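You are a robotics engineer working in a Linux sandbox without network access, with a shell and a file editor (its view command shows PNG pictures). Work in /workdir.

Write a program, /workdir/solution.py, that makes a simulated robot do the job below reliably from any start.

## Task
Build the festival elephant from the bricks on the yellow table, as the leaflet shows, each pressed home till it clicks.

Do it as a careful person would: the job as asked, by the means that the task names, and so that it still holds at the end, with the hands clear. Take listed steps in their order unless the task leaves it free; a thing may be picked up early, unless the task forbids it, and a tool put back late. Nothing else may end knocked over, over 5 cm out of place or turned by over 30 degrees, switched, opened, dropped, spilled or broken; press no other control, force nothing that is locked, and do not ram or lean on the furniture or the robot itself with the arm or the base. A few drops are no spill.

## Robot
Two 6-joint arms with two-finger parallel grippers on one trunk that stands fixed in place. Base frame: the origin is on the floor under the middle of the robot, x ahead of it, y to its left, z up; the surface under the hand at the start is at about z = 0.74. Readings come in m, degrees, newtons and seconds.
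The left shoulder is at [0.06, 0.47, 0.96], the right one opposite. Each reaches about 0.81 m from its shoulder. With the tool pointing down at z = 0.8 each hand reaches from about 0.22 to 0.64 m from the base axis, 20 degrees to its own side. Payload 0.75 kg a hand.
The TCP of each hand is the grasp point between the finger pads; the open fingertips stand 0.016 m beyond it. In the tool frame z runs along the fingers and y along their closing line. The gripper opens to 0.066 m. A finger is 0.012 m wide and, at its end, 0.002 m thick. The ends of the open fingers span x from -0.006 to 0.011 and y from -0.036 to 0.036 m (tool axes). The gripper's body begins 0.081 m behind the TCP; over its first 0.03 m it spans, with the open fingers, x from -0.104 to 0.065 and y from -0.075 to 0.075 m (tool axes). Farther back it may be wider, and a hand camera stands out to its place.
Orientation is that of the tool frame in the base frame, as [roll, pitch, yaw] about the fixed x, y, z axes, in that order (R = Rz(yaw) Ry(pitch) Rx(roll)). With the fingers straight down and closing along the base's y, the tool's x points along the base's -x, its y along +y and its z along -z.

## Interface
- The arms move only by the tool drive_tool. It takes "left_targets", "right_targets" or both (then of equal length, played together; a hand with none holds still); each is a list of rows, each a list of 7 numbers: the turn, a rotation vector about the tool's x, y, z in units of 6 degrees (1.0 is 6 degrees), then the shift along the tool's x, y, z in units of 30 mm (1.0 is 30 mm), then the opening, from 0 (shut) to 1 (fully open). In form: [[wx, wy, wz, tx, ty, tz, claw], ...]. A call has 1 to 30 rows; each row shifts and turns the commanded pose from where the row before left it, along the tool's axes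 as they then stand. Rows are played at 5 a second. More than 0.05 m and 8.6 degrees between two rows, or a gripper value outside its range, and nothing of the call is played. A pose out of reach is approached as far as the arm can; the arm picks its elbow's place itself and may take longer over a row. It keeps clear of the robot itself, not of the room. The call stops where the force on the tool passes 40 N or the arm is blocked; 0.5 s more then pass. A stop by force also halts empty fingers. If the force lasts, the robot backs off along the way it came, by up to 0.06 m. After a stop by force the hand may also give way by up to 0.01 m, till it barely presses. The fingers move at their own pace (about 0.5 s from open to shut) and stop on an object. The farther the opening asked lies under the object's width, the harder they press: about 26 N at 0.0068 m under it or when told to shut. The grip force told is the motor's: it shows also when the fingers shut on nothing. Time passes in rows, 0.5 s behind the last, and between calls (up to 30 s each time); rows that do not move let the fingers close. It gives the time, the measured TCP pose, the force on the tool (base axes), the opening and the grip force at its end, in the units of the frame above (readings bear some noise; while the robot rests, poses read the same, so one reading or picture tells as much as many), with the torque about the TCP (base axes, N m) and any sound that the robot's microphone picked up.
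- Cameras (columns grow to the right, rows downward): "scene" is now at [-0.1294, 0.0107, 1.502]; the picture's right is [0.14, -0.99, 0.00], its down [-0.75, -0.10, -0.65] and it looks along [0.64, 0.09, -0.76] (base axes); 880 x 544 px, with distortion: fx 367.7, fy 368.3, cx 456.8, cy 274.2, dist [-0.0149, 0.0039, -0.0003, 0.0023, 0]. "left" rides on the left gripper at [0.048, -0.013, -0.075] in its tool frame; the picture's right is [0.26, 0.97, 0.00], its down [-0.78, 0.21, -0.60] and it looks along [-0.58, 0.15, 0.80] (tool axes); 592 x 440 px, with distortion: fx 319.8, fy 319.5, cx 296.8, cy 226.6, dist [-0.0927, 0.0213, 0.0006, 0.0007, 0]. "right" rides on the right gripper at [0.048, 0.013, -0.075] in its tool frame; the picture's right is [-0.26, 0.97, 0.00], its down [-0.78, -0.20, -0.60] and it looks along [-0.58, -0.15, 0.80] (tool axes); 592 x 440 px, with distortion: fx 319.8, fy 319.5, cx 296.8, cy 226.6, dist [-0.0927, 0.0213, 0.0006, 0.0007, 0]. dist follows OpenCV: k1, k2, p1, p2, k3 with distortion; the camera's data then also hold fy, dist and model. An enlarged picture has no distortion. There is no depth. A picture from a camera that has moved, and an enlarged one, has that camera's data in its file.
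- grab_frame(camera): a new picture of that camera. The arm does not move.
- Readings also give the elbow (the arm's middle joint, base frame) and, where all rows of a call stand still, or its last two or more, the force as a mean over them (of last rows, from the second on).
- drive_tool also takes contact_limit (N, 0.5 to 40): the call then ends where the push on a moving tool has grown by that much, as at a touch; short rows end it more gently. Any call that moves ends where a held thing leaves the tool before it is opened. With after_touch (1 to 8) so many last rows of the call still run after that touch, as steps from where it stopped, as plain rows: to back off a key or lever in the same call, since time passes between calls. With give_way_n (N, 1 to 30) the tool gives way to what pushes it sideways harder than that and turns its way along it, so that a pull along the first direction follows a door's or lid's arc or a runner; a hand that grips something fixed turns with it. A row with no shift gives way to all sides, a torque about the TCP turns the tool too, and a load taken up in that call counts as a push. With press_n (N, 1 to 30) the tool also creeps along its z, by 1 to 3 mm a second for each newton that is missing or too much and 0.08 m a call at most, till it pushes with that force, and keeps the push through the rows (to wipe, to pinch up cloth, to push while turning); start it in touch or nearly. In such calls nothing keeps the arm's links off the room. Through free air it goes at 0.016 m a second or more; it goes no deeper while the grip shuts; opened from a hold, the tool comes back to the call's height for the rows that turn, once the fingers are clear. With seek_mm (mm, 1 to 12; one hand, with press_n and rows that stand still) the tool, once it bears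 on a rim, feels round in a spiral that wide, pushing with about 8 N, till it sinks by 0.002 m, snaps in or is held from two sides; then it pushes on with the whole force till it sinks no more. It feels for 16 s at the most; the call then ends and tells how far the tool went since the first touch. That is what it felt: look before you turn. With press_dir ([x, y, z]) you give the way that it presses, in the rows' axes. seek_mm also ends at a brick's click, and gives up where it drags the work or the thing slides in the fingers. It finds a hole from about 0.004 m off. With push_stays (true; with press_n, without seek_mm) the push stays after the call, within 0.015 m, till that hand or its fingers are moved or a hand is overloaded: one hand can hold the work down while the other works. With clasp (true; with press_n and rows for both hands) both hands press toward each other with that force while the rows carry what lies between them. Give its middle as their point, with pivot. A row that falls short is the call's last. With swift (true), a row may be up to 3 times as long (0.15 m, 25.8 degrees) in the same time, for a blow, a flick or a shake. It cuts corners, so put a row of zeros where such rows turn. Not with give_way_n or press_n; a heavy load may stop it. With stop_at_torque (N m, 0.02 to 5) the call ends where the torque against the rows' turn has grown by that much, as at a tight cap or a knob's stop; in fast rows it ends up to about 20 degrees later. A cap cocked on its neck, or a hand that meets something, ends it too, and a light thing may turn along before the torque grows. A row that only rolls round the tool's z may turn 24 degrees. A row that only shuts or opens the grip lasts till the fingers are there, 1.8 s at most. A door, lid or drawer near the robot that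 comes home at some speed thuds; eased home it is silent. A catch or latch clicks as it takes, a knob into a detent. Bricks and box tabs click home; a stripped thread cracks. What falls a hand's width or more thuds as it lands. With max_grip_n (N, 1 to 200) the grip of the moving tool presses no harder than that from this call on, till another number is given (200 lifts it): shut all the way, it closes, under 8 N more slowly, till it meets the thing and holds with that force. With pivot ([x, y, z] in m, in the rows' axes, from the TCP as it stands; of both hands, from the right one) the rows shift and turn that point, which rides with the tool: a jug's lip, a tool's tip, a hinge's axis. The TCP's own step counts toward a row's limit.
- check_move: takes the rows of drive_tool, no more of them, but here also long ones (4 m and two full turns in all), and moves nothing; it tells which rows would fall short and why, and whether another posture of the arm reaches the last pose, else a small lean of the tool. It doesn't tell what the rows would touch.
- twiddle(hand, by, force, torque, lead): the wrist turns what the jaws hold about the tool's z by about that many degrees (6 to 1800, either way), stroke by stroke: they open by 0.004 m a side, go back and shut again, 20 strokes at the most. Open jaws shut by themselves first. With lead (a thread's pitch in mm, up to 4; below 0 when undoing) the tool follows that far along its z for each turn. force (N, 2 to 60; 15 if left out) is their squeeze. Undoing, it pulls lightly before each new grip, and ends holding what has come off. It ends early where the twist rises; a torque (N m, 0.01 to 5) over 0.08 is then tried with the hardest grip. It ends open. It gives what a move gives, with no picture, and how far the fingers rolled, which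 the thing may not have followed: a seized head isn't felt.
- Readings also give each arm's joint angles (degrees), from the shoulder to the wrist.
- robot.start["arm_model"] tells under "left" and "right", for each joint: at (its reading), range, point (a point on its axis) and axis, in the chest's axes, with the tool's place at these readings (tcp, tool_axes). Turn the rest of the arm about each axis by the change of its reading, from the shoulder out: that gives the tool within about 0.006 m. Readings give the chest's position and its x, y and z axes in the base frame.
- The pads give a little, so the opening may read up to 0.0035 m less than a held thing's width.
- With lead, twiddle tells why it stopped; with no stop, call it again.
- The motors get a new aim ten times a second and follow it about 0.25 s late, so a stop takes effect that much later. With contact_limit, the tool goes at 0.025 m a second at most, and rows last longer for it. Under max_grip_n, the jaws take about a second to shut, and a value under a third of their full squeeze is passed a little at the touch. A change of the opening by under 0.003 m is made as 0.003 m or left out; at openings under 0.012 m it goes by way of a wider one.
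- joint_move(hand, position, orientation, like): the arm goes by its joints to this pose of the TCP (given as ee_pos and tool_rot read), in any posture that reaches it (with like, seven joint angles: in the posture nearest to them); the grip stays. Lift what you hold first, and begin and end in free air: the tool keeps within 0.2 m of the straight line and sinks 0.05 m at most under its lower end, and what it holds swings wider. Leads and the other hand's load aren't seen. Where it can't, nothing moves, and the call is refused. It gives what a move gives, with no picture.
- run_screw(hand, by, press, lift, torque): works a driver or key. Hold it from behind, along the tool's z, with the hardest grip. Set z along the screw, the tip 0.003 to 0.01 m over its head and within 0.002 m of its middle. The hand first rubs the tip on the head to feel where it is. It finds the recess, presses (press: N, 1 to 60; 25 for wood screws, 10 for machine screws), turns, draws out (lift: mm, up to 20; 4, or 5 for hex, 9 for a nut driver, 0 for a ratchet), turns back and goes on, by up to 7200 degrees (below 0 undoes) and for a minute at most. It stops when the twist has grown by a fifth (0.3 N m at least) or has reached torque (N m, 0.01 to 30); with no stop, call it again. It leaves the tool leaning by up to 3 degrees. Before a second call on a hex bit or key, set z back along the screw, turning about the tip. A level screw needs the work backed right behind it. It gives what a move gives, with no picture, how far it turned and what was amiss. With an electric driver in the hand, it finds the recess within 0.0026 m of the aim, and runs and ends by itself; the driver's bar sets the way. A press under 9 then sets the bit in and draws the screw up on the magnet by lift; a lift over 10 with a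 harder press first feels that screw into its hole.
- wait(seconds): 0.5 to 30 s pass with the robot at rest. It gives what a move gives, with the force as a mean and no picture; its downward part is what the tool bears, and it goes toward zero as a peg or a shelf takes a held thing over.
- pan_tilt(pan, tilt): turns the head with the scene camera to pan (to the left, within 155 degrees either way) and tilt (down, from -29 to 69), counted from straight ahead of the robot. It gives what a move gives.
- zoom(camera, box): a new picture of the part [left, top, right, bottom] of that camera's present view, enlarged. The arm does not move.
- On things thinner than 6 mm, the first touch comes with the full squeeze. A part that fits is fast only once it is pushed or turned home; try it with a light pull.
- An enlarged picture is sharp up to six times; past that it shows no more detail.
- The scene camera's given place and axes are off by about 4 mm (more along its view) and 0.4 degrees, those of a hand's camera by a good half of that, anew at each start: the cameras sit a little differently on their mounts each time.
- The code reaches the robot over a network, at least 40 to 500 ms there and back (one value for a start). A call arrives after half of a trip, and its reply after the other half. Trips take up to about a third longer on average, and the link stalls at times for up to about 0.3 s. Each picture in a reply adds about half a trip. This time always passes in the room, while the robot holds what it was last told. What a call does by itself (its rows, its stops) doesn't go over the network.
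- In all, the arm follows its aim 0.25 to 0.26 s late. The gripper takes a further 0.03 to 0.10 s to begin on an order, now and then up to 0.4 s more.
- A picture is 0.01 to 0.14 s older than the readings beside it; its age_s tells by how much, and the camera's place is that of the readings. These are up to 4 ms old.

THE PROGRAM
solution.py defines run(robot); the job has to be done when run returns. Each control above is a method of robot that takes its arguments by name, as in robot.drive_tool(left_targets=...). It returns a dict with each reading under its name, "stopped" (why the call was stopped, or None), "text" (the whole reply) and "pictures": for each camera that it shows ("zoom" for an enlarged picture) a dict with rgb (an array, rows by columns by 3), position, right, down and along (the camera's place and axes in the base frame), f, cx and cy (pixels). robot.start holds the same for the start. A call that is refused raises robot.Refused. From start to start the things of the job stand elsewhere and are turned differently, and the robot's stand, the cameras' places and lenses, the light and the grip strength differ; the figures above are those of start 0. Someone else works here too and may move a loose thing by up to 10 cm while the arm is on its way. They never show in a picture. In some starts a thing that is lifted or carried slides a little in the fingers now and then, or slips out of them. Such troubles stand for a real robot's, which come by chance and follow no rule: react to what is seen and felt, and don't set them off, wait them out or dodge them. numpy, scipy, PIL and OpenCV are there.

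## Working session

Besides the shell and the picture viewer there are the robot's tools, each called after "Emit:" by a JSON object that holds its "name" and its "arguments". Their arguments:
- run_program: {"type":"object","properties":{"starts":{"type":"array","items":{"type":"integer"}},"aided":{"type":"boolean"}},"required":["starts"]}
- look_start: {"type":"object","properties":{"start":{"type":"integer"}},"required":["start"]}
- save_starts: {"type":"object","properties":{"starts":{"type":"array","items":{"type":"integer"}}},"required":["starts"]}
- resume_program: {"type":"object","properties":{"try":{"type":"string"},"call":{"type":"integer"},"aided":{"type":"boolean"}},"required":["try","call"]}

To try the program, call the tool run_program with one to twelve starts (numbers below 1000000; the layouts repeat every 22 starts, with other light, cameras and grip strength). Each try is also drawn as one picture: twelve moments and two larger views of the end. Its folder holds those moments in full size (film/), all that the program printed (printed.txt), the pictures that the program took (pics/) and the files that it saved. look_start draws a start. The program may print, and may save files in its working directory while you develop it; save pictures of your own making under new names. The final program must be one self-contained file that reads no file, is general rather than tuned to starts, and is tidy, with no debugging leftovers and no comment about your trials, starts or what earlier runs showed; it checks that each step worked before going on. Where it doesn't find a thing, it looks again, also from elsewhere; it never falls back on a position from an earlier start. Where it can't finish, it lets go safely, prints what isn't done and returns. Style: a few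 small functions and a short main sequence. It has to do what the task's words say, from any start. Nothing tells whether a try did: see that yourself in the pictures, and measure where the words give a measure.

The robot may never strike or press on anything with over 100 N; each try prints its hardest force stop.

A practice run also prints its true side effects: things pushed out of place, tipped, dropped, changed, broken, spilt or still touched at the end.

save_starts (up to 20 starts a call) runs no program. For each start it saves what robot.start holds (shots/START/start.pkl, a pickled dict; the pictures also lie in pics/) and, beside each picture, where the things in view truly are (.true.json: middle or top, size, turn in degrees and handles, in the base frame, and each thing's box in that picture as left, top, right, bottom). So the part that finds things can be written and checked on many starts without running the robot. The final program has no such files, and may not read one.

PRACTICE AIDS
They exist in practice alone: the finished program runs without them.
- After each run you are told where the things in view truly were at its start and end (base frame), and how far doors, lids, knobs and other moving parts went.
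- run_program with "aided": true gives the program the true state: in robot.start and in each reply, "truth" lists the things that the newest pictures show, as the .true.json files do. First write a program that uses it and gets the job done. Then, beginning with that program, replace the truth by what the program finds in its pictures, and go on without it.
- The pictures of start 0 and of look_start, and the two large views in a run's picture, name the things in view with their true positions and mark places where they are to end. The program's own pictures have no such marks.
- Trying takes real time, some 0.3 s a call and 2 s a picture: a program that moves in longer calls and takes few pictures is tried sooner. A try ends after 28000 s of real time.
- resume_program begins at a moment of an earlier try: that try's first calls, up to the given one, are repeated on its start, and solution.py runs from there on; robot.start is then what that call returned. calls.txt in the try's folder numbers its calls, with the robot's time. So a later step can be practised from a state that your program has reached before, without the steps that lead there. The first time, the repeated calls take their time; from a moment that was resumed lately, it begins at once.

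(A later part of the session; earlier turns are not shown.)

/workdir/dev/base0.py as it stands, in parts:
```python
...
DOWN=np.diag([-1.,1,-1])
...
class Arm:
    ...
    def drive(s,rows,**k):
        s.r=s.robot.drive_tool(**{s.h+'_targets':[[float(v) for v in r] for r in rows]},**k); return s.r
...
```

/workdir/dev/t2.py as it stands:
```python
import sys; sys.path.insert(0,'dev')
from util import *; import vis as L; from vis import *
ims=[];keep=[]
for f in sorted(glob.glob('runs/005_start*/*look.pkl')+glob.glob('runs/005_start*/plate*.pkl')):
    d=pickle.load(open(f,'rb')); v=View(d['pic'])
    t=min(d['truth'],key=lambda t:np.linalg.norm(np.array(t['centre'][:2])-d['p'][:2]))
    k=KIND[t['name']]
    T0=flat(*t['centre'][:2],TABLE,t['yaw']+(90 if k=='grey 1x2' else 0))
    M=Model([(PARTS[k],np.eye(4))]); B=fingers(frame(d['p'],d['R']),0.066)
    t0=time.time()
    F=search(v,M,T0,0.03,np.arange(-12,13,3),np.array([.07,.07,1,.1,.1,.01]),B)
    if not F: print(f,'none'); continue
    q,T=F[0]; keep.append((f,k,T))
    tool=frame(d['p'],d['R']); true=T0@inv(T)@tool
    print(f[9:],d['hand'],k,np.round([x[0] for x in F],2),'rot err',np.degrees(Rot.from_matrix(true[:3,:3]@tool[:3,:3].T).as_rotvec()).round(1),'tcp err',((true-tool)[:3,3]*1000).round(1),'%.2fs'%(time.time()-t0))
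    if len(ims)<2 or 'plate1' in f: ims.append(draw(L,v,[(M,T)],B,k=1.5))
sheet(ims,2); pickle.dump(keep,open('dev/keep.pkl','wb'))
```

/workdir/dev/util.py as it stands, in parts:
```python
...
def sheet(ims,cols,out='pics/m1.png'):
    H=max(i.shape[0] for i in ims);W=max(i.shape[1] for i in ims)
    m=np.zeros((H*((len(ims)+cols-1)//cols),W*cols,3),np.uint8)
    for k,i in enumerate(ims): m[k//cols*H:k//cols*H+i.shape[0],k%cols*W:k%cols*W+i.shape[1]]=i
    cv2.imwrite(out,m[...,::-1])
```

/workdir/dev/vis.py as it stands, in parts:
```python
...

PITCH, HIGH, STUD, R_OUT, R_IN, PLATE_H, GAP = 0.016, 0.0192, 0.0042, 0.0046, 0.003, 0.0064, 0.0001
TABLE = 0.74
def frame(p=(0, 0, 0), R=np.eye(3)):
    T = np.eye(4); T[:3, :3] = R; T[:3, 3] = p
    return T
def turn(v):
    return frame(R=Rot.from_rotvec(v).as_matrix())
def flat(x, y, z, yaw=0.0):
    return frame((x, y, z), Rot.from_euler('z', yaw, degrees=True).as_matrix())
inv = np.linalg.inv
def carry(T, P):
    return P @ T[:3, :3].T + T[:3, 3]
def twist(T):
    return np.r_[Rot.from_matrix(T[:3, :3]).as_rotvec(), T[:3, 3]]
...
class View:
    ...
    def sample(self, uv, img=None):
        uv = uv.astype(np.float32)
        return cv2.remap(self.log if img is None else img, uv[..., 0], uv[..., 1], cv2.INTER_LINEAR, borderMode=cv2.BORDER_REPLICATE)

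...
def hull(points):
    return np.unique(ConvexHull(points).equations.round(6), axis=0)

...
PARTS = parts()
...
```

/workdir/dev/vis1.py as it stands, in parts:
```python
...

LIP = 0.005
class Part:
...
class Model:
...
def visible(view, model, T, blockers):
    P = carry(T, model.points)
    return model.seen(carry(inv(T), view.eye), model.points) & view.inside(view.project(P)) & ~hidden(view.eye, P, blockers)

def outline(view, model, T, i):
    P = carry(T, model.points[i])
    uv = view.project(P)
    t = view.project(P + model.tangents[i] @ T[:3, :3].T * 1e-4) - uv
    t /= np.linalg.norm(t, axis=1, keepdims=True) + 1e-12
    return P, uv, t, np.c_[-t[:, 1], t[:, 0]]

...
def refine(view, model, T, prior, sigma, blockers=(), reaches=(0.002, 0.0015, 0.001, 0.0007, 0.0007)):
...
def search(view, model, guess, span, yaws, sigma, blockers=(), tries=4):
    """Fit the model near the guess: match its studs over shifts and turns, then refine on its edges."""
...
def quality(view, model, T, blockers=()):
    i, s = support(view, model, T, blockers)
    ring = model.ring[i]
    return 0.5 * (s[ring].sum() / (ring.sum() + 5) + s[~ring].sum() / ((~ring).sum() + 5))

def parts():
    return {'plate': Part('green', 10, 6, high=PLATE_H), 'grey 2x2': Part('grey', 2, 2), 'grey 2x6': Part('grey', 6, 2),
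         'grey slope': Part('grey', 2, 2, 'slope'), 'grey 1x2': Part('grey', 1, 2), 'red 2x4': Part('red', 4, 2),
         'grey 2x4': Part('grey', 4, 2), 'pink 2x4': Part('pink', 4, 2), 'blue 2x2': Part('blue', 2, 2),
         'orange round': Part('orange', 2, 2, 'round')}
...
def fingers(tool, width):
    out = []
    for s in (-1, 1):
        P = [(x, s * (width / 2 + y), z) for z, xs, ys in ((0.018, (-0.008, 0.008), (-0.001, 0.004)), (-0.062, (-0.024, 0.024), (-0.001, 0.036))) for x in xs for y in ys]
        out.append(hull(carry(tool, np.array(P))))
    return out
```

View /workdir/pics/m1.png

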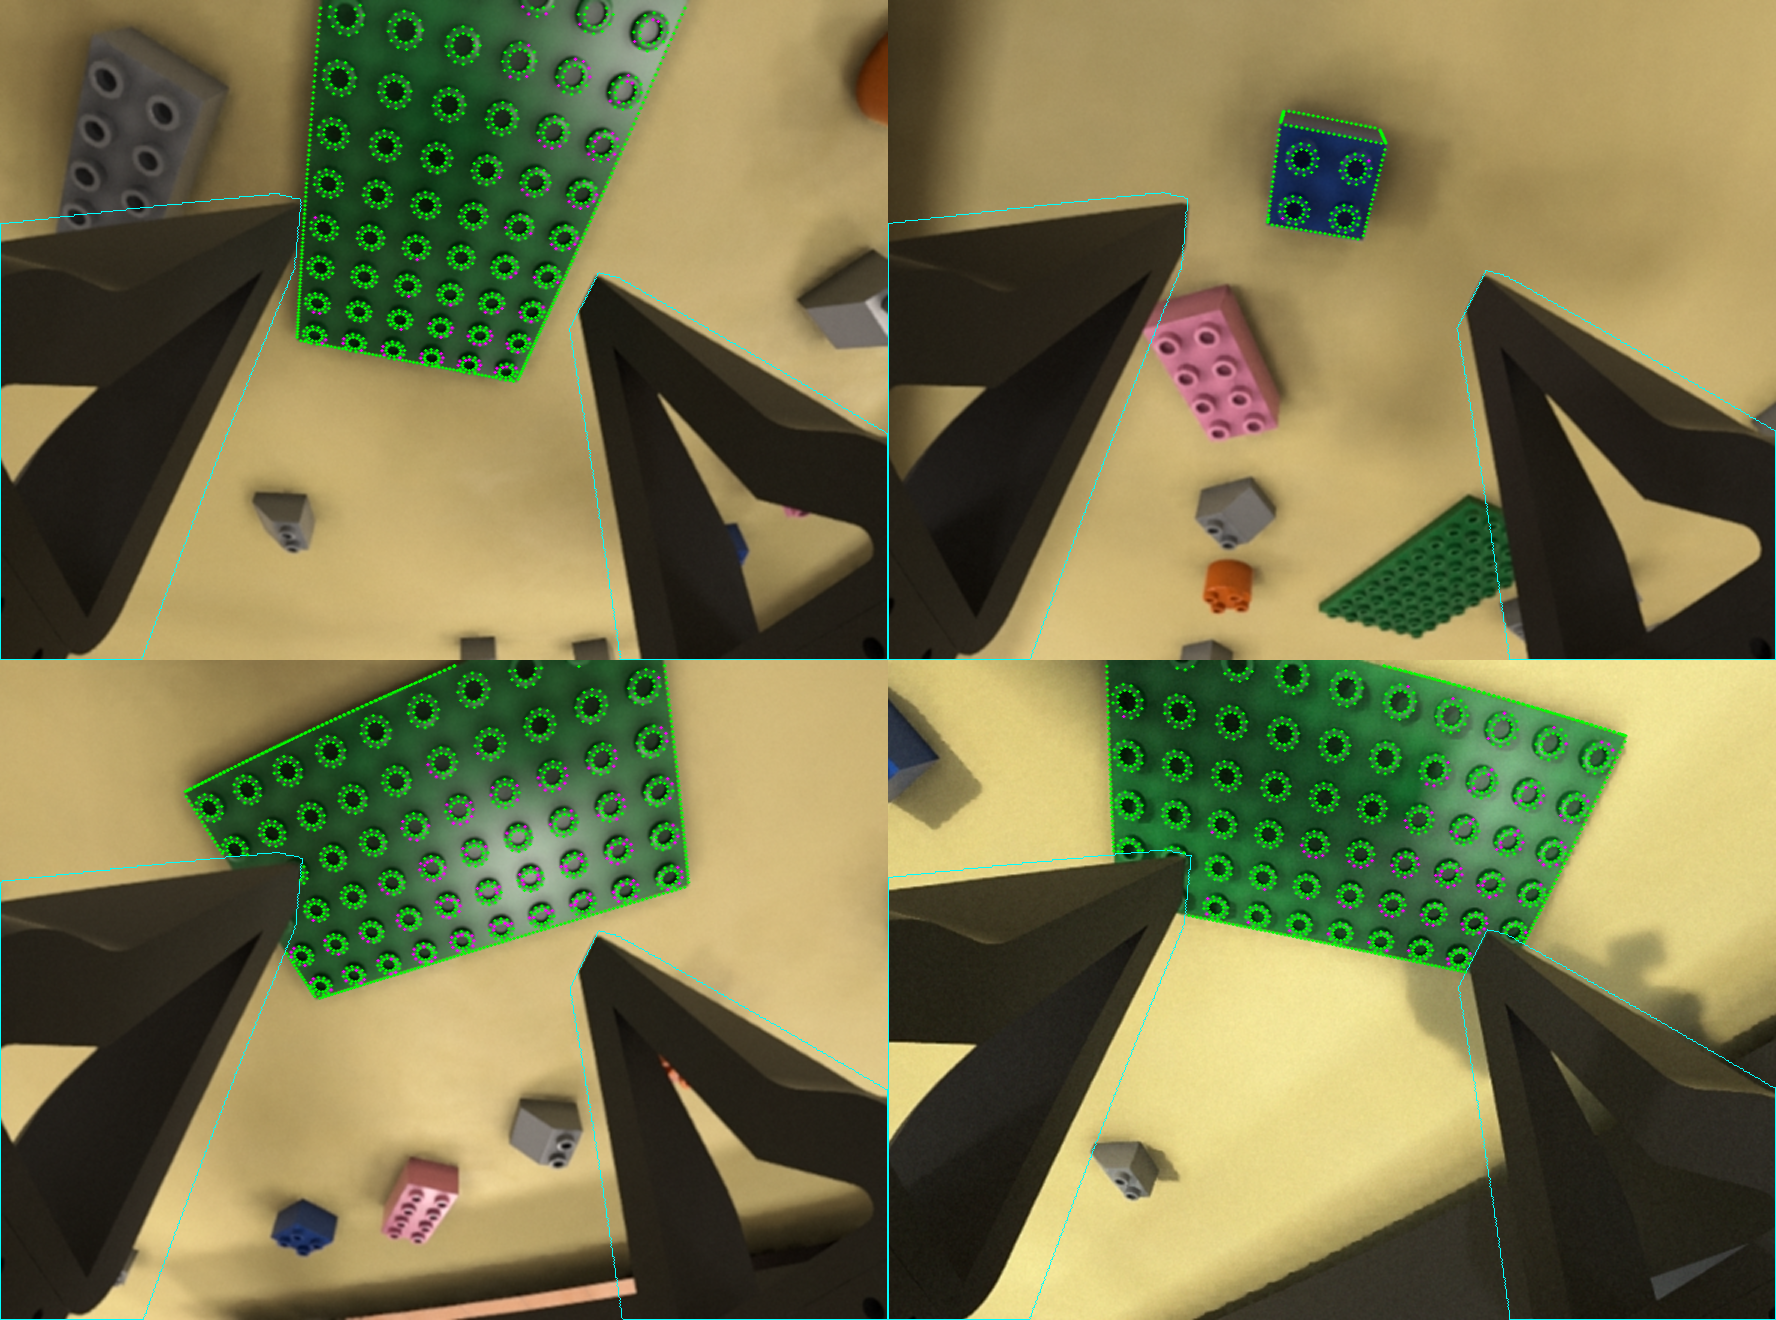

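```bash
cd /workdir && cat > dev/t3.py <<'EOF'
import sys; sys.path.insert(0,'dev')
from util import *; import vis as L; from vis import *
keep=pickle.load(open('dev/keep.pkl','rb'))
data=[]
for f,k,T in keep:
    d=pickle.load(open(f,'rb')); tool=frame(d['p'],d['R'])
    data.append((View(d['pic']),k,T,fingers(tool,0.066)))
    g=f.replace('look','heldz')
    if 'look' in f and k!='plate':
        d=pickle.load(open(g,'rb')); tool=frame(d['p'],d['R']); v=View(d['pic'])
        M=Model([(PARTS[k],np.eye(4))])
        F=search(v,M,tool@turn([np.pi,0,0])@flat(0,0,-0.02),0.015,np.arange(-180,180,5),np.array([.07,.07,1,.1,.1,.01]))
        if F and F[0][0]>0.5:
            print(g,k,round(F[0][0],2),twist(turn([np.pi,0,0])@inv(tool)@F[0][1])*np.r_[[57.3]*3,[1000]*3])
            data.append((v,k,F[0][1],[]))
        else: print(g,k,'no',[x[0] for x in F])
def cost(sel):
    P=L.parts(); out=[]
    for v,k,T,B in data:
        if not sel(k): continue
        M=Model([(P[k],np.eye(4))])
        T=refine(v,M,T,T,np.array([.07,.07,1,.1,.1,.01]),B,(0.001,0.0007))
        i=np.flatnonzero(visible(v,M,T,B)); _,uv,t,n=outline(v,M,T,i)
        g=np.sqrt(((v.sample((uv+0.7*n)[:,None])-v.sample((uv-0.7*n)[:,None]))**2).sum(-1))
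        out.append(np.sqrt(g).mean())
    return np.mean(out)
for name,vals,sel in [('STUD',[3.6,4,4.2,4.4,4.6,5],lambda k:k!='plate'),('STUD',[3.6,4,4.2,4.4,4.6,5],lambda k:k=='plate'),('HIGH',[18.4,18.8,19.2,19.6,20],lambda k:k!='plate'),('R_IN',[2.7,2.8,2.9,3,3.1,3.2],lambda k:k!='plate'),('R_OUT',[4.4,4.5,4.6,4.7,4.8],lambda k:k!='plate'),('GAP',[-.1,0,.1,.2,.3],lambda k:k!='plate'),('LIP',[2,3,4,4.5,5,5.5,6,7,8],lambda k:'slope' in k),('PLATE_H',[5,5.6,6,6.4,6.8,7.2],lambda k:k=='plate')]:
    old=getattr(L,name); r=[]
    for x in vals: setattr(L,name,x/1000); r.append(cost(sel))
    setattr(L,name,old); print(name,dict(zip(vals,np.round(r,4).tolist())))
EOF
python3 dev/t3.py
```

```text
runs/005_start12/b10_heldz.pkl blue 2x2 0.81 [  0.1916   1.3133 -87.1336  -3.4132  -0.3146 -28.9073]
runs/005_start12/b11_heldz.pkl orange round 0.73 [  0.5348   1.2827 -86.8171  -4.9515  -0.5805 -27.0797]
runs/005_start12/b1_heldz.pkl grey 2x2 0.79 [  0.6579   1.0368   3.4824  -4.8256  -0.5885 -29.1604]
runs/005_start12/b2_heldz.pkl grey 2x2 0.78 [  2.2626  -1.6935 -90.4509  -4.2602  -0.2923 -25.7367]
runs/005_start12/b4_heldz.pkl grey slope 0.65 [  -1.7398    2.257  -178.9881   -4.0516   -0.3055  -26.4174]
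runs/005_start12/b5_heldz.pkl grey 1x2 0.77 [  -2.4183   -1.0273 -177.207    -6.1328   -1.0041  -27.9636]
runs/005_start12/b6_heldz.pkl red 2x4 0.85 [  1.7556   0.7012 179.585   -1.3313   1.9988 -28.0122]
runs/005_start12/b8_heldz.pkl pink 2x4 0.81 [  -0.6915    2.3054 -177.0903    1.4329    0.1316  -30.3952]
runs/005_start12/b9_heldz.pkl grey slope 0.7 [   0.4071    0.0009 -177.4907   -7.1722   -0.8211  -26.7943]
runs/005_start5/b11_heldz.pkl orange round 0.77 [  4.8777   1.0947 178.6461  -4.5002   0.8335 -28.4116]
runs/005_start5/b2_heldz.pkl grey 2x2 0.78 [  -0.4633   -4.5821 -177.8578    0.2314    0.0912  -27.0766]
runs/005_start5/b4_heldz.pkl grey slope 0.68 [   0.5548   -0.3397 -177.1708   -1.7794   -0.9637  -25.7692]
runs/005_start5/b5_heldz.pkl grey 1x2 0.74 [   1.8447    2.1563 -176.7647   -2.1164   -0.5162  -26.0272]
runs/005_start5/b6_heldz.pkl red 2x4 0.84 [ -1.566   -2.0108  -1.1638   5.3004   1.015  -26.3231]
runs/005_start5/b7_heldz.pkl grey 2x4 0.79 [  -1.6005   -1.3329 -179.0416    1.4508    1.1188  -26.9487]
runs/005_start5/b9_heldz.pkl grey slope no []
STUD {3.6: 0.47540000081062317, 4: 0.48579999804496765, 4.2: 0.48809999227523804, 4.4: 0.48989999294281006, 4.6: 0.4894999861717224, 5: 0.482699990272522}
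STUD {3.6: 0.6126999855041504, 4: 0.6175000071525574, 4.2: 0.6197999715805054, 4.4: 0.6220999956130981, 4.6: 0.6234999895095825, 5: 0.6237000226974487}
HIGH {18.4: 0.48890000581741333, 18.8: 0.48910000920295715, 19.2: 0.48809999227523804, 19.6: 0.48660001158714294, 20: 0.48429998755455017}
R_IN {2.7: 0.47940000891685486, 2.8: 0.48919999599456787, 2.9: 0.4927999973297119, 3: 0.48809999227523804, 3.1: 0.4787999987602234, 3.2: 0.4677000045776367}
R_OUT {4.4: 0.47429999709129333, 4.5: 0.4821999967098236, 4.6: 0.48809999227523804, 4.7: 0.4894999861717224, 4.8: 0.48570001125335693}
GAP {-0.1: 0.4731000065803528, 0: 0.48100000619888306, 0.1: 0.48809999227523804, 0.2: 0.492900013923645, 0.3: 0.49380001425743103}
LIP {2: 0.39329999685287476, 3: 0.4007999897003174, 4: 0.40299999713897705, 4.5: 0.4025000035762787, 5: 0.4066999852657318, 5.5: 0.4147000014781952, 6: 0.4203999936580658, 7: 0.42800000309944153, 8: 0.4147999882698059}
PLATE_H {5: 0.617900013923645, 5.6: 0.6191999912261963, 6: 0.6195999979972839, 6.4: 0.6197999715805054, 6.8: 0.6201000213623047, 7.2: 0.620199978351593}
```

```bash
cd /workdir && sed -i 's/= 0.016, 0.0192, 0.0042, 0.0046, 0.003, 0.0064, 0.0001/= 0.016, 0.0192, 0.0045, 0.00468, 0.0029, 0.0064, 0.0002/' dev/vis0.py && sed -i 's/^LIP = 0.005/LIP = 0.0068/' dev/vis1.py && cat dev/vis0.py dev/vis1.py > dev/vis.py && python3 dev/t2.py >/dev/null && sed -i "s/print(g,k,round/0 and print(g,k,round/; s/dict(zip(vals,np.round(r,4).tolist()))/' '.join('%g:%.4f'%x for x in zip(vals,r))/; s/\[2,3,4,4.5,5,5.5,6,7,8\]/[6,6.4,6.7,7,7.3,7.6]/; s/\[3.6,4,4.2,4.4,4.6,5\]/[4.2,4.4,4.5,4.6,4.8,5]/g; s/\[-.1,0,.1,.2,.3\]/[.05,.1,.15,.2,.25,.3]/" dev/t3.py && python3 dev/t3.py
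```

```text
runs/005_start5/b9_heldz.pkl grey slope no []
STUD 4.2:0.5040 4.4:0.5031 4.5:0.5015 4.6:0.4999 4.8:0.4956 5:0.4906
STUD 4.2:0.6286 4.4:0.6299 4.5:0.6303 4.6:0.6305 4.8:0.6303 5:0.6295
HIGH 18.4:0.4988 18.8:0.5007 19.2:0.5015 19.6:0.5013 20:0.5003
R_IN 2.7:0.4887 2.8:0.4979 2.9:0.5015 3:0.4968 3.1:0.4856 3.2:0.4737
R_OUT 4.4:0.4879 4.5:0.4964 4.6:0.5014 4.7:0.5011 4.8:0.4960
GAP 0.05:0.4960 0.1:0.4990 0.15:0.5006 0.2:0.5015 0.25:0.5017 0.3:0.5009
LIP 6:0.4175 6.4:0.4207 6.7:0.4215 7:0.4212 7.3:0.4199 7.6:0.4175
PLATE_H 5:0.6300 5.6:0.6302 6:0.6303 6.4:0.6303 6.8:0.6303 7.2:0.6303
```

```bash
cd /workdir && sed -i 's/0.0192, 0.0045, 0.00468, 0.0029/0.0192, 0.0043, 0.00465, 0.0029/' dev/vis0.py && cat dev/vis0.py dev/vis1.py > dev/vis.py
cat > dev/kin.py <<'EOF'
JOINTS = [0, 1, 3, 4, 5, 6]
class Chain:
    def __init__(self, start, hand):
        m = start['arm_model'][hand]
        chest = frame(start['chest position'], np.array(start['chest axes']).T)
        self.at, self.range = np.array(m['at'])[JOINTS], np.array(m['range'])[JOINTS]
        self.points = carry(chest, np.array(m['point'])[JOINTS])
        self.axes = np.array(m['axis'])[JOINTS] @ chest[:3, :3].T
        self.axes /= np.linalg.norm(self.axes, axis=1, keepdims=True)
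        self.tool = chest @ frame(m['tcp'], Rot.from_matrix(np.array(m['tool_axes']).T).as_matrix())
    def forward(self, q):
        T = np.eye(4)
        for p, R in zip(self.points, Rot.from_rotvec(self.axes * np.radians(q - self.at)[:, None]).as_matrix()):
            T = T @ frame(p - R @ p, R)
        return T @ self.tool
    def jacobian(self, q):
        Ti = inv(self.forward(q))
        return np.stack([twist(Ti @ self.forward(q + d)) / 0.01 for d in np.eye(6) * 0.01], 1)
    def joints(self, T, q):
        for _ in range(6):
            q = q + np.linalg.lstsq(self.jacobian(q), twist(inv(self.forward(q)) @ T), rcond=1e-4)[0]
        return q
EOF
cat > dev/e2.py <<'EOF'
def row(A,B,claw):
    v=twist(inv(A)@B); return [float(x) for x in np.r_[np.degrees(v[:3])/6,v[3:]/0.03,claw]]
def run(robot):
    log=[]
    for h,P in (('right',(0.33,-0.15,0.86)),('left',(0.35,0.0,0.86))):
        a=Arm(robot,h); C=Chain(robot.start,h)
        T=frame(P,DOWN)
        a.r=robot.joint_move(hand=h,position=list(P),orientation=[180,0,180])
        qr=lambda:np.array(a.r[h+'_joint angles'])[JOINTS]
        q0=C.joints(T,qr()); st=dict(T=T)
        def go(qs,tag):
            rows=[]
            for q in qs:
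                B=C.forward(q); rows.append(row(st['T'],B,1)); st['T']=B
            t0=a.r['time']; a.drive(rows); qm=C.joints(frame(a.p,a.R),qr())
            e=a.p-st['T'][:3,3]
            print(h[0],tag,'dt %.1f'%(a.r['time']-t0),'cmd',(qs[-1]-q0).round(2)[1],'err',(qm-qs[-1]).round(2),'mm',(e*1000).round(1),'F',a.r[h+'_force'])
        go([q0],'zero')
        for v in [.5,1,1.5,2,2.5,2,1.5,1,.5,0,-.5,-1,-1.5,-2,-2.5,-2.5,-2,-1.5,-1,-.5,0]:
            go([q0+v],'step')
        for amp,n,hold in ((2,10,1),(2,7,2),(1.5,14,2),(2,20,1)):
            for v in (3,-3):
                go([q0+v],'off')
                go([q0+amp*(1-i/n)*(-1)**i for i in range(n+1) for _ in range(hold)],f'dither {amp} {n} {hold}')
        a.r=robot.joint_move(hand=h,position=[0.35,0.5 if h=='left' else -0.5,1.0],orientation=[180,0,180])
EOF
cat dev/base0.py dev/vis0.py dev/kin.py dev/e2.py > solution.py
```

```text
(no output)
```

Emit:
{"name": "run_program", "arguments": {"starts": [5]}}

```text
start 5: the program crashed; ended at 22 s after 24 calls; force stops 0; side effects: none; picture: runs/006_start5/film.png
truly, at the start (base frame, m): green base plate middle [0.357, 0.001, 0.745], turned -152.0 degrees; grey two-by-two brick middle [0.631, 0.225, 0.752], turned -145.0 degrees; grey two-by-two brick middle [0.493, -0.287, 0.752], turned 146.0 degrees; grey two-by-six brick middle [0.534, -0.077, 0.752], turned -100.0 degrees; grey two-by-two sloped brick middle [0.323, 0.247, 0.752], turned 49.0 degrees; grey one-by-two brick middle [0.514, 0.239, 0.752], turned 69.0 degrees; red two-by-four brick middle [0.438, -0.212, 0.752], turned 92.0 degrees; grey two-by-four brick middle [0.299, -0.183, 0.752], turned 170.0 degrees; pink two-by-four brick middle [0.64, -0.109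, 0.752], turned -117.0 degrees; grey two-by-two sloped brick middle [0.563, 0.22, 0.752], turned -108.0 degrees; blue two-by-two brick middle [0.501, 0.084, 0.752], turned -22.0 degrees; orange round brick middle [0.555, -0.242, 0.752], turned -139.0 degrees
truly, at the end (base frame, m): green base plate middle [0.357, 0.001, 0.745], turned -152.0 degrees; grey two-by-two brick middle [0.631, 0.225, 0.752], turned -145.0 degrees; grey two-by-two brick middle [0.493, -0.287, 0.752], turned 146.0 degrees; grey two-by-six brick middle [0.534, -0.077, 0.752], turned -100.0 degrees; grey two-by-two sloped brick middle [0.323, 0.247, 0.752], turned 49.0 degrees; grey one-by-two brick middle [0.514, 0.239, 0.752], turned 69.0 degrees; red two-by-four brick middle [0.438, -0.212, 0.752], turned 92.0 degrees; grey two-by-four brick middle [0.299, -0.183, 0.752], turned 170.0 degrees; pink two-by-four brick middle [0.64, -0.109, 0.752], turned -117.0 degrees; grey two-by-two sloped brick middle [0.563, 0.22, 0.752], turned -108.0 degrees; blue two-by-two brick middle [0.501, 0.084, 0.752], turned -22.0 degrees; orange round brick middle [0.555, -0.242, 0.752], turned -139.0 degrees
tep dt 0.9 cmd 1.5 err [0.11 1.13 0.55 0.14 0.35 0.12] mm [-5.4 -4.9 -9.9] F [-1.1, 0.0, 0.0]
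r step dt 0.9 cmd 1.0 err [0.16 1.56 0.69 0.18 0.25 0.27] mm [ -6.7  -5.6 -13.7] F [0.0, 1.4, -0.4]
r step dt 0.9 cmd 0.5 err [ 0.05  1.55  0.71 -0.01  0.46  0.11] mm [ -6.2  -6.8 -13.9] F [0.1, 0.7, -1.1]
r step dt 0.9 cmd 0.0 err [ 0.07  1.45  0.89  0.1   0.35 -0.11] mm [ -6.8  -6.8 -14.3] F [0.1, 0.7, -1.7]
r step dt 0.9 cmd -0.5 err [0.16 1.48 0.99 0.18 0.11 0.33] mm [ -7.3  -5.9 -15.3] F [0.5, -0.2, -2.0]
r step dt 1.0 cmd -1.0 err [0.2  1.79 0.69 0.15 0.43 0.16] mm [ -7.2  -5.3 -16.5] F [0.8, -0.7, -2.0]
r step dt 1.1 cmd -1.5 err [0.02 1.63 0.94 0.39 0.29 0.  ] mm [ -7.1  -6.1 -16.7] F [0.9, 0.6, -1.2]
r step dt 0.9 cmd -2.0 err [ 0.14  1.63  1.08  0.09  0.02 -0.08] mm [ -7.   -5.8 -17.7] F [-0.2, 1.4, -1.3]
r step dt 0.9 cmd -2.5 err [0.1  1.82 0.79 0.15 0.15 0.16] mm [ -6.1  -4.8 -18.1] F [0.2, -1.1, -1.6]
r step dt 0.9 cmd -2.5 err [0.13 1.83 0.69 0.06 0.17 0.23] mm [ -5.7  -4.5 -17.7] F [-0.2, 0.6, -1.4]
r step dt 0.9 cmd -2.0 err [-0.34  1.35  0.14 -0.18 -0.09 -0.38] mm [  0.7  -3.9 -11. ] F [1.7, 1.3, -1.1]
r step dt 0.9 cmd -1.5 err [-0.27  0.83  0.34 -0.05 -0.43 -0.21] mm [ 0.4 -2.8 -7.8] F [0.1, 1.5, -0.5]
r step dt 0.9 cmd -1.0 err [-0.09  0.34  0.43 -0.09 -0.34 -0.24] mm [-0.6 -2.1 -4.5] F [0.5, -0.5, 1.0]
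r step dt 0.9 cmd -0.5 err [-0.1   0.16  0.04 -0.12 -0.08 -0.09] mm [ 0.7 -0.9 -1.4] F [0.5, 1.0, 0.7]
r step dt 1.1 cmd 0.0 err [-0.07 -0.15  0.51 -0.18 -0.49  0.13] mm [-0.  -1.6 -1.2] F [-0.3, -0.3, 1.0]
Traceback (most recent call last):
  File "solution.py", line 128, in run
    go([q0+v],'off')
    ~~^^^^^^^^^^^^^^
  File "solution.py", line 120, in go
    t0=a.r['time']; a.drive(rows); qm=C.joints(frame(a.p,a.R),qr())
                    ~~~~~~~^^^^^^
  File "solution.py", line 15, in drive
    s.r=s.robot.drive_tool(**{s.h+'_targets':[[float(v) for v in r] for r in rows]},**k); return s.r
        ~~~~~~~~~~~~~~~~~~^^^^^^^^^^^^^^^^^^^^^^^^^^^^^^^^^^^^^^^^^^^^^^^^^^^^^^^^^^^^^^
Refused: row 1 steps farther than a row can; nothing moved
```

```bash
cd /workdir && cat $(ls -d runs/* | tail -1)/printed.txt | head -58 | tr -s ' '
```

```text
r zero dt 0.9 cmd 0.0 err [ 0.27 0.14 0.06 -0.14 0.09 0.14] mm [-1.8 0.3 -1.3] F [0.9, 0.9, 0.5]
r step dt 0.9 cmd 0.5 err [-0.15 0.04 0.18 -0.16 -0.19 -0.14] mm [ 0.8 -1.4 -1.1] F [0.4, 1.5, 1.2]
r step dt 1.0 cmd 1.0 err [-0.18 -0.03 0.32 -0.03 -0.32 -0.04] mm [ 0.5 -1.5 -1.2] F [0.1, -0.6, -0.3]
r step dt 0.9 cmd 1.5 err [-0.27 -0.11 0.41 -0. -0.61 -0.36] mm [ 1.3 -1.5 -1.1] F [-0.4, -0.2, 0.7]
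r step dt 0.9 cmd 2.0 err [-0.11 0.16 -0.08 -0.31 -0.06 0.01] mm [ 1.6 -0.7 -0.8] F [0.2, -0.4, 0.6]
r step dt 0.9 cmd 2.5 err [-0.02 0.15 -0.03 -0.51 -0.16 0.33] mm [ 1.5 -0.7 -1.1] F [-0.1, 0.3, 0.4]
r step dt 1.0 cmd 2.0 err [-0.02 0.61 0.62 0.05 0.09 0.2 ] mm [-3.5 -4.5 -6.5] F [0.5, 1.0, 0.5]
r step dt 0.9 cmd 1.5 err [0.11 1.13 0.55 0.14 0.35 0.12] mm [-5.4 -4.9 -9.9] F [-1.1, 0.0, 0.0]
r step dt 0.9 cmd 1.0 err [0.16 1.56 0.69 0.18 0.25 0.27] mm [ -6.7 -5.6 -13.7] F [0.0, 1.4, -0.4]
r step dt 0.9 cmd 0.5 err [ 0.05 1.55 0.71 -0.01 0.46 0.11] mm [ -6.2 -6.8 -13.9] F [0.1, 0.7, -1.1]
r step dt 0.9 cmd 0.0 err [ 0.07 1.45 0.89 0.1 0.35 -0.11] mm [ -6.8 -6.8 -14.3] F [0.1, 0.7, -1.7]
r step dt 0.9 cmd -0.5 err [0.16 1.48 0.99 0.18 0.11 0.33] mm [ -7.3 -5.9 -15.3] F [0.5, -0.2, -2.0]
r step dt 1.0 cmd -1.0 err [0.2 1.79 0.69 0.15 0.43 0.16] mm [ -7.2 -5.3 -16.5] F [0.8, -0.7, -2.0]
r step dt 1.1 cmd -1.5 err [0.02 1.63 0.94 0.39 0.29 0. ] mm [ -7.1 -6.1 -16.7] F [0.9, 0.6, -1.2]
r step dt 0.9 cmd -2.0 err [ 0.14 1.63 1.08 0.09 0.02 -0.08] mm [ -7. -5.8 -17.7] F [-0.2, 1.4, -1.3]
r step dt 0.9 cmd -2.5 err [0.1 1.82 0.79 0.15 0.15 0.16] mm [ -6.1 -4.8 -18.1] F [0.2, -1.1, -1.6]
r step dt 0.9 cmd -2.5 err [0.13 1.83 0.69 0.06 0.17 0.23] mm [ -5.7 -4.5 -17.7] F [-0.2, 0.6, -1.4]
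r step dt 0.9 cmd -2.0 err [-0.34 1.35 0.14 -0.18 -0.09 -0.38] mm [ 0.7 -3.9 -11. ] F [1.7, 1.3, -1.1]
r step dt 0.9 cmd -1.5 err [-0.27 0.83 0.34 -0.05 -0.43 -0.21] mm [ 0.4 -2.8 -7.8] F [0.1, 1.5, -0.5]
r step dt 0.9 cmd -1.0 err [-0.09 0.34 0.43 -0.09 -0.34 -0.24] mm [-0.6 -2.1 -4.5] F [0.5, -0.5, 1.0]
r step dt 0.9 cmd -0.5 err [-0.1 0.16 0.04 -0.12 -0.08 -0.09] mm [ 0.7 -0.9 -1.4] F [0.5, 1.0, 0.7]
r step dt 1.1 cmd 0.0 err [-0.07 -0.15 0.51 -0.18 -0.49 0.13] mm [-0. -1.6 -1.2] F [-0.3, -0.3, 1.0]
Traceback (most recent call last):
 File "solution.py", line 128, in run
 go([q0+v],'off')
 ~~^^^^^^^^^^^^^^
 File "solution.py", line 120, in go
 t0=a.r['time']; a.drive(rows); qm=C.joints(frame(a.p,a.R),qr())
 ~~~~~~~^^^^^^
 File "solution.py", line 15, in drive
 s.r=s.robot.drive_tool(**{s.h+'_targets':[[float(v) for v in r] for r in rows]},**k); return s.r
 ~~~~~~~~~~~~~~~~~~^^^^^^^^^^^^^^^^^^^^^^^^^^^^^^^^^^^^^^^^^^^^^^^^^^^^^^^^^^^^^^
Refused: row 1 steps farther than a row can; nothing moved
```

```bash
cd /workdir && python3 - <<'EOF'
s=open('dev/e2.py').read()
a=s.index("        for v in [.5"); b=s.index("        a.r=robot.joint_move(hand=h,position=[0.35")
s=s[:a]+'''        A=np.array([0.5,1.3,0.8,0.6,0.7,0.6])
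        for amp,n,hold in ((1,10,1),(1,14,2),(1,28,1),(1.4,28,1)):
            for v in (1.5,-1.5,1.5,-1.5):
                go([q0+v,q0+2*v,q0+v],'')
                go([q0+A*amp*(1-i/n)*(-1)**i for i in range(n+1) for _ in range(hold)],f'dither {amp} {n} {hold}')
'''+s[b:]
s=s.replace("print(h[0],tag,","tag and print(h[0],tag,").replace("'cmd',(qs[-1]-q0).round(2)[1],","").replace(",'F',a.r[h+'_force']","")
open('dev/e2.py','w').write(s)
EOF
cat dev/base0.py dev/vis0.py dev/kin.py dev/e2.py > solution.py
```

```text
(no output)
```

Emit:
{"name": "run_program", "arguments": {"starts": [5]}}

```text
start 5: the program crashed; ended at 93 s after 30 calls; force stops 0; side effects: none; picture: runs/007_start5/film.png
truly, at the start (base frame, m): green base plate middle [0.357, 0.001, 0.745], turned -152.0 degrees; grey two-by-two brick middle [0.631, 0.225, 0.752], turned -145.0 degrees; grey two-by-two brick middle [0.493, -0.287, 0.752], turned 146.0 degrees; grey two-by-six brick middle [0.534, -0.077, 0.752], turned -100.0 degrees; grey two-by-two sloped brick middle [0.323, 0.247, 0.752], turned 49.0 degrees; grey one-by-two brick middle [0.514, 0.239, 0.752], turned 69.0 degrees; red two-by-four brick middle [0.438, -0.212, 0.752], turned 92.0 degrees; grey two-by-four brick middle [0.299, -0.183, 0.752], turned 170.0 degrees; pink two-by-four brick middle [0.64, -0.109, 0.752], turned -117.0 degrees; grey two-by-two sloped brick middle [0.563, 0.22, 0.752], turned -108.0 degrees; blue two-by-two brick middle [0.501, 0.084, 0.752], turned -22.0 degrees; orange round brick middle [0.555, -0.242, 0.752], turned -139.0 degrees
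truly, at the end (base frame, m): green base plate middle [0.357, 0.001, 0.745], turned -152.0 degrees; grey two-by-two brick middle [0.631, 0.225, 0.752], turned -145.0 degrees; grey two-by-two brick middle [0.493, -0.287, 0.752], turned 146.0 degrees; grey two-by-six brick middle [0.534, -0.077, 0.752], turned -100.0 degrees; grey two-by-two sloped brick middle [0.323, 0.247, 0.752], turned 49.0 degrees; grey one-by-two brick middle [0.514, 0.239, 0.752], turned 69.0 degrees; red two-by-four brick middle [0.438, -0.212, 0.752], turned 92.0 degrees; grey two-by-four brick middle [0.299, -0.183, 0.752], turned 170.0 degrees; pink two-by-four brick middle [0.64, -0.109, 0.752], turned -117.0 degrees; grey two-by-two sloped brick middle [0.563, 0.22, 0.752], turned -108.0 degrees; blue two-by-two brick middle [0.501, 0.084, 0.752], turned -22.0 degrees; orange round brick middle [0.555, -0.242, 0.752], turned -139.0 degrees
r zero dt 0.9 err [ 0.06  0.21  0.1   0.28  0.02 -0.29] mm [-1.7 -0.  -2. ]
r dither 1 10 1 dt 2.9 err [ 0.02  1.32  0.49  0.01  0.04 -0.1 ] mm [ -3.8  -4.2 -11.7]
r dither 1 10 1 dt 2.9 err [-0.08  0.67  0.62 -0.05 -0.15  0.14] mm [-2.4 -4.  -7.6]
r dither 1 10 1 dt 2.9 err [-0.25  1.15  0.71  0.09 -0.09 -0.21] mm [ -2.9  -5.8 -11.4]
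r dither 1 10 1 dt 2.9 err [-0.06  0.52  0.    0.23  0.17 -0.28] mm [-1.2 -1.  -3.8]
r dither 1 14 2 dt 6.7 err [ 0.04  0.71  0.42  0.09 -0.28  0.09] mm [-2.3 -1.9 -7. ]
r dither 1 14 2 dt 6.7 err [-0.21  1.12  0.28  0.13  0.   -0.39] mm [-1.6 -3.7 -9.4]
r dither 1 14 2 dt 6.7 err [-0.09  1.    0.15  0.19  0.05 -0.4 ] mm [-1.8 -2.3 -7.9]
r dither 1 14 2 dt 6.7 err [-0.07  0.72  0.5   0.11 -0.09 -0.24] mm [-2.5 -3.3 -7.4]
r dither 1 28 1 dt 6.6 err [-0.09  1.07  0.45  0.12 -0.26 -0.36] mm [-2.3 -3.2 -9.8]
r dither 1 28 1 dt 6.5 err [-0.1   0.83  0.45  0.19 -0.09 -0.51] mm [-2.5 -3.2 -8. ]
r dither 1 28 1 dt 6.5 err [-0.01  1.12  0.35  0.08  0.15 -0.07] mm [-3.2 -3.6 -9.7]
r dither 1 28 1 dt 6.5 err [-0.07  0.81  0.21  0.19  0.03 -0.18] mm [-1.9 -2.2 -6.8]
r dither 1.4 28 1 dt 6.5 err [-0.02  0.64  0.27  0.1   0.08 -0.18] mm [-2.1 -2.3 -5.8]
Traceback (most recent call last):
  File "solution.py", line 128, in run
    go([q0+A*amp*(1-i/n)*(-1)**i for i in range(n+1) for _ in range(hold)],f'dither {amp} {n} {hold}')
    ~~^^^^^^^^^^^^^^^^^^^^^^^^^^^^^^^^^^^^^^^^^^^^^^^^^^^^^^^^^^^^^^^^^^^^^^^^^^^^^^^^^^^^^^^^^^^^^^^^
  File "solution.py", line 120, in go
    t0=a.r['time']; a.drive(rows); qm=C.joints(frame(a.p,a.R),qr())
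                    ~~~~~~~^^^^^^
  File "solution.py", line 15, in drive
    s.r=s.robot.drive_tool(**{s.h+'_targets':[[float(v) for v in r] for r in rows]},**k); return s.r
        ~~~~~~~~~~~~~~~~~~^^^^^^^^^^^^^^^^^^^^^^^^^^^^^^^^^^^^^^^^^^^^^^^^^^^^^^^^^^^^^^
Refused: row 1 steps farther than a row can; nothing moved
```

```bash
cd /workdir && cat $(ls -d runs/* | tail -1)/printed.txt | head -17 | tr -s ' '
```

```text
r zero dt 0.9 err [ 0.06 0.21 0.1 0.28 0.02 -0.29] mm [-1.7 -0. -2. ]
r dither 1 10 1 dt 2.9 err [ 0.02 1.32 0.49 0.01 0.04 -0.1 ] mm [ -3.8 -4.2 -11.7]
r dither 1 10 1 dt 2.9 err [-0.08 0.67 0.62 -0.05 -0.15 0.14] mm [-2.4 -4. -7.6]
r dither 1 10 1 dt 2.9 err [-0.25 1.15 0.71 0.09 -0.09 -0.21] mm [ -2.9 -5.8 -11.4]
r dither 1 10 1 dt 2.9 err [-0.06 0.52 0. 0.23 0.17 -0.28] mm [-1.2 -1. -3.8]
r dither 1 14 2 dt 6.7 err [ 0.04 0.71 0.42 0.09 -0.28 0.09] mm [-2.3 -1.9 -7. ]
r dither 1 14 2 dt 6.7 err [-0.21 1.12 0.28 0.13 0. -0.39] mm [-1.6 -3.7 -9.4]
r dither 1 14 2 dt 6.7 err [-0.09 1. 0.15 0.19 0.05 -0.4 ] mm [-1.8 -2.3 -7.9]
r dither 1 14 2 dt 6.7 err [-0.07 0.72 0.5 0.11 -0.09 -0.24] mm [-2.5 -3.3 -7.4]
r dither 1 28 1 dt 6.6 err [-0.09 1.07 0.45 0.12 -0.26 -0.36] mm [-2.3 -3.2 -9.8]
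r dither 1 28 1 dt 6.5 err [-0.1 0.83 0.45 0.19 -0.09 -0.51] mm [-2.5 -3.2 -8. ]
r dither 1 28 1 dt 6.5 err [-0.01 1.12 0.35 0.08 0.15 -0.07] mm [-3.2 -3.6 -9.7]
r dither 1 28 1 dt 6.5 err [-0.07 0.81 0.21 0.19 0.03 -0.18] mm [-1.9 -2.2 -6.8]
r dither 1.4 28 1 dt 6.5 err [-0.02 0.64 0.27 0.1 0.08 -0.18] mm [-2.1 -2.3 -5.8]
Traceback (most recent call last):
```

```bash
cd /workdir
cat > dev/arm.py <<'EOF'
DOWN = frame(R=np.diag([-1.0, 1.0, -1.0]))
def between(A, B, t):
    return frame(A[:3, 3] + t * (B - A)[:3, 3], A[:3, :3] @ Rot.from_rotvec(t * twist(inv(A) @ B)[:3]).as_matrix())
def apart(A, B):
    v = twist(inv(A) @ B)
    return np.linalg.norm(v[3:]), np.degrees(np.linalg.norm(v[:3]))
def raised(T, dz):
    return frame((0, 0, dz)) @ T

class Arm:
    def __init__(self, robot, hand):
        self.robot, self.hand, self.chain = robot, hand, Chain(robot.start, hand)
        self.shoulder = self.chain.points[1]
        self.claw = 1.0
        self.read(robot.start)
        self.cmd = self.pose
        self.lag = np.array([[0.15, 1.5, 0.75, 0.15, 0.2, 0.15], [-0.15, 0.0, 0.1, -0.15, -0.2, -0.15]])
    def read(self, r):
        h = self.hand
        self.reply = r
        self.pose = frame(r[h + '_ee_pos'], Rot.from_euler('xyz', r[h + '_tool_rot'], degrees=True).as_matrix())
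        self.q = self.chain.joints(self.pose, np.array(r[h + '_joint angles'])[JOINTS])
        self.width, self.force = r[h + '_width'], np.array(r[h + '_force'])
        return r
    def drive(self, rows, **how):
        return self.read(self.robot.drive_tool(**{self.hand + '_targets': [[float(v) for v in row] + [float(self.claw)] for row in rows]}, **how))
    def play(self, poses, step=0.03, **how):
        rows = []
        for B in poses:
            A = self.cmd
            d, a = apart(A, B)
            n = int(max(d / step, a / 7.5)) + 1
            for i in range(n):
                v = twist(inv(between(A, B, i / n)) @ between(A, B, (i + 1) / n))
                rows.append(np.r_[np.degrees(v[:3]) / 6, v[3:] / 0.03])
            self.cmd = B
        for i in range(0, len(rows), 30):
            if self.drive(rows[i:i + 30], **how)['stopped']:
                self.cmd = self.pose
                return False
        return True
    def jump(self, T):
        self.read(self.robot.joint_move(hand=self.hand, position=T[:3, 3].tolist(), orientation=Rot.from_matrix(T[:3, :3]).as_euler('xyz', degrees=True).tolist()))
        self.cmd = T
    def step(self, T, **how):
        goal, aim = self.chain.joints(T, self.q), self.chain.joints(self.cmd, self.q)
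        move = abs(goal - self.q) > np.array([0.05, 0.06, 0.08, 0.15, 0.15, 0.25])
        way, j = (goal > self.q).astype(int), np.arange(6)
        aim = np.where(move, goal - self.lag[way, j], aim)
        ok = self.play([self.chain.forward(aim)], **how)
        if ok:
            self.lag[way, j] += 0.6 * move * (self.q - aim - self.lag[way, j])
        return ok
    def settle(self, T, tol=0.001, tries=5, **how):
        for i in range(tries):
            d, a = apart(self.pose, T)
            if d < tol and a < 1.0:
                break
            if not self.step(T, **how):
                return False
        return True
    def grip(self, claw, **how):
        self.claw = claw
        return self.drive([np.zeros(6)] * 2, **how)
    def look(self, box=None):
        r = self.robot.zoom(camera=self.hand, box=box) if box else self.robot.grab_frame(camera=self.hand)
        self.truth = r.get('truth')
        return View(next(iter(r['pictures'].values())))
    def fingers(self):
        return fingers(self.pose, self.width)
EOF
cat > dev/dbg.py <<'EOF'
import pickle, time
from PIL import Image
np.set_printoptions(precision=2, suppress=True, linewidth=200)
KIND={'green base plate':'plate','grey two-by-two brick':'grey 2x2','grey two-by-six brick':'grey 2x6','grey two-by-two sloped brick':'grey slope','grey one-by-two brick':'grey 1x2','red two-by-four brick':'red 2x4','grey two-by-four brick':'grey 2x4','pink two-by-four brick':'pink 2x4','blue two-by-two brick':'blue 2x2','orange round brick':'orange round'}
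def tw(T):
    v=twist(T); return 'mm[%s] deg[%s]'%(' '.join('%.1f'%x for x in v[3:]*1000),' '.join('%.1f'%x for x in np.degrees(v[:3])))
def extra(r):
    return {k:v for k,v in r.items() if not k.startswith(('left','right','chest','head')) and k not in('text','pictures','truth','arm_model') and v is not None}
def true_pose(t):
    return flat(*t['centre'][:2],t['foot_top_z'][0],t['yaw']+(90 if 'one-by' in t['name'] else 0))
EOF
cat > dev/e3.py <<'EOF'
LOOSE=np.array([.07,.07,1,.1,.1,.01]); NEAR=np.array([.05,.05,.05,.004,.004,.004])
def pick(a,kind,B):
    M=Model([(PARTS[kind],np.eye(4))]); G=flat(0,0,0.0225)@DOWN
    a.jump(raised(B@G,0.07))
    for dz in (0.025,0):
        v=a.look(); q,B=search(v,M,B,0.025,np.arange(-12,13,4),LOOSE,a.fingers())[0]
        a.settle(raised(B@G,dz),tol=0.002 if dz else 0.001,step=0.015)
    v=a.look(); B=refine(v,M,B,B,NEAR,a.fingers()); print('grasp err',tw(inv(B@G)@a.pose))
    a.grip(0); H=inv(a.pose)@B
    a.step(raised(a.pose,0.06))
    v=a.look(); B=a.pose@H; q,B=search(v,M,B,0.008,[-4,0,4],NEAR)[0]
    H=inv(a.pose)@B; print('held',round(q,2),tw(G@H),a.width)
    return M,H
def measure(a,M,H,S,P,wide=False):
    v=a.look(); B=a.pose@H
    B=search(v,M,B,0.006,[-4,0,4],NEAR,tries=1)[0][1]; H=inv(a.pose)@B
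    bl=a.fingers()+[hull(carry(B,M.main.corners*[1.1,1.1,1.25]))]
    F=search(v,S,P,0.025 if wide else 0.006,np.arange(-6,7,2) if wide else [-2,0,2],LOOSE,bl,tries=4 if wide else 1)
    return H,F[0][1],F[0][0]
def run(robot):
    T=robot.start['truth']; a=Arm(robot,'left')
    P=true_pose(T[0])@flat(0,0,0,180); placed=[(PARTS['plate'],np.eye(4))]
    for idx,slot,off,how in ((1,flat(-0.048,0,PLATE_H),(0,0),dict(press_n=25)),(10,flat(0.016,0,PLATE_H),(0.002,0.001),dict(press_n=25,seek_mm=4))):
        S=Model(placed); kind=KIND[T[idx]['name']]
        B=true_pose(T[idx]); yaw=T[idx]['yaw']; B=B@flat(0,0,0,-90*round(yaw/90))
        M,H=pick(a,kind,B)
        a.jump(raised(P@slot@inv(H),0.07))
        H,P,q=measure(a,M,H,S,P,True)
        slot2=slot@flat(*off,0)
        for dz in (0.02,0.008,0.007,0.007):
            a.settle(raised(P@slot2@inv(H),dz),tol=0.0007,tries=4,step=0.015)
            pred=tw(inv(P@slot)@a.pose@H)
            H,P,q=measure(a,M,H,S,P)
            print('dz',dz,'read',pred,'seen',tw(inv(P@slot)@a.pose@H),round(q,2))
        r=a.drive([np.zeros(6)]*10,**how); print(extra(r),a.force,tw(inv(P@slot)@a.pose@H))
        H,P,q=measure(a,M,H,S,P); print('after',tw(inv(P@slot)@a.pose@H),round(q,2))
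        a.cmd=a.pose
        r=a.grip(0.65); print(extra(r),a.force); a.step(raised(a.pose,0.05),step=0.01); a.grip(1)
        v=a.look(); P=search(v,S,P,0.01,[-2,0,2],LOOSE,a.fingers()+[hull(carry(P@slot,M.main.corners*[1.1,1.1,1.25]))])[0][1]
        F=search(v,M,P@slot,0.008,[-4,0,4],NEAR,a.fingers()); print('final',F[0][0],tw(inv(P@slot)@F[0][1]))
        placed.append((M.main,slot))
EOF
cat dev/vis.py dev/kin.py dev/arm.py dev/dbg.py dev/e3.py > solution.py
```

```text
(no output)
```

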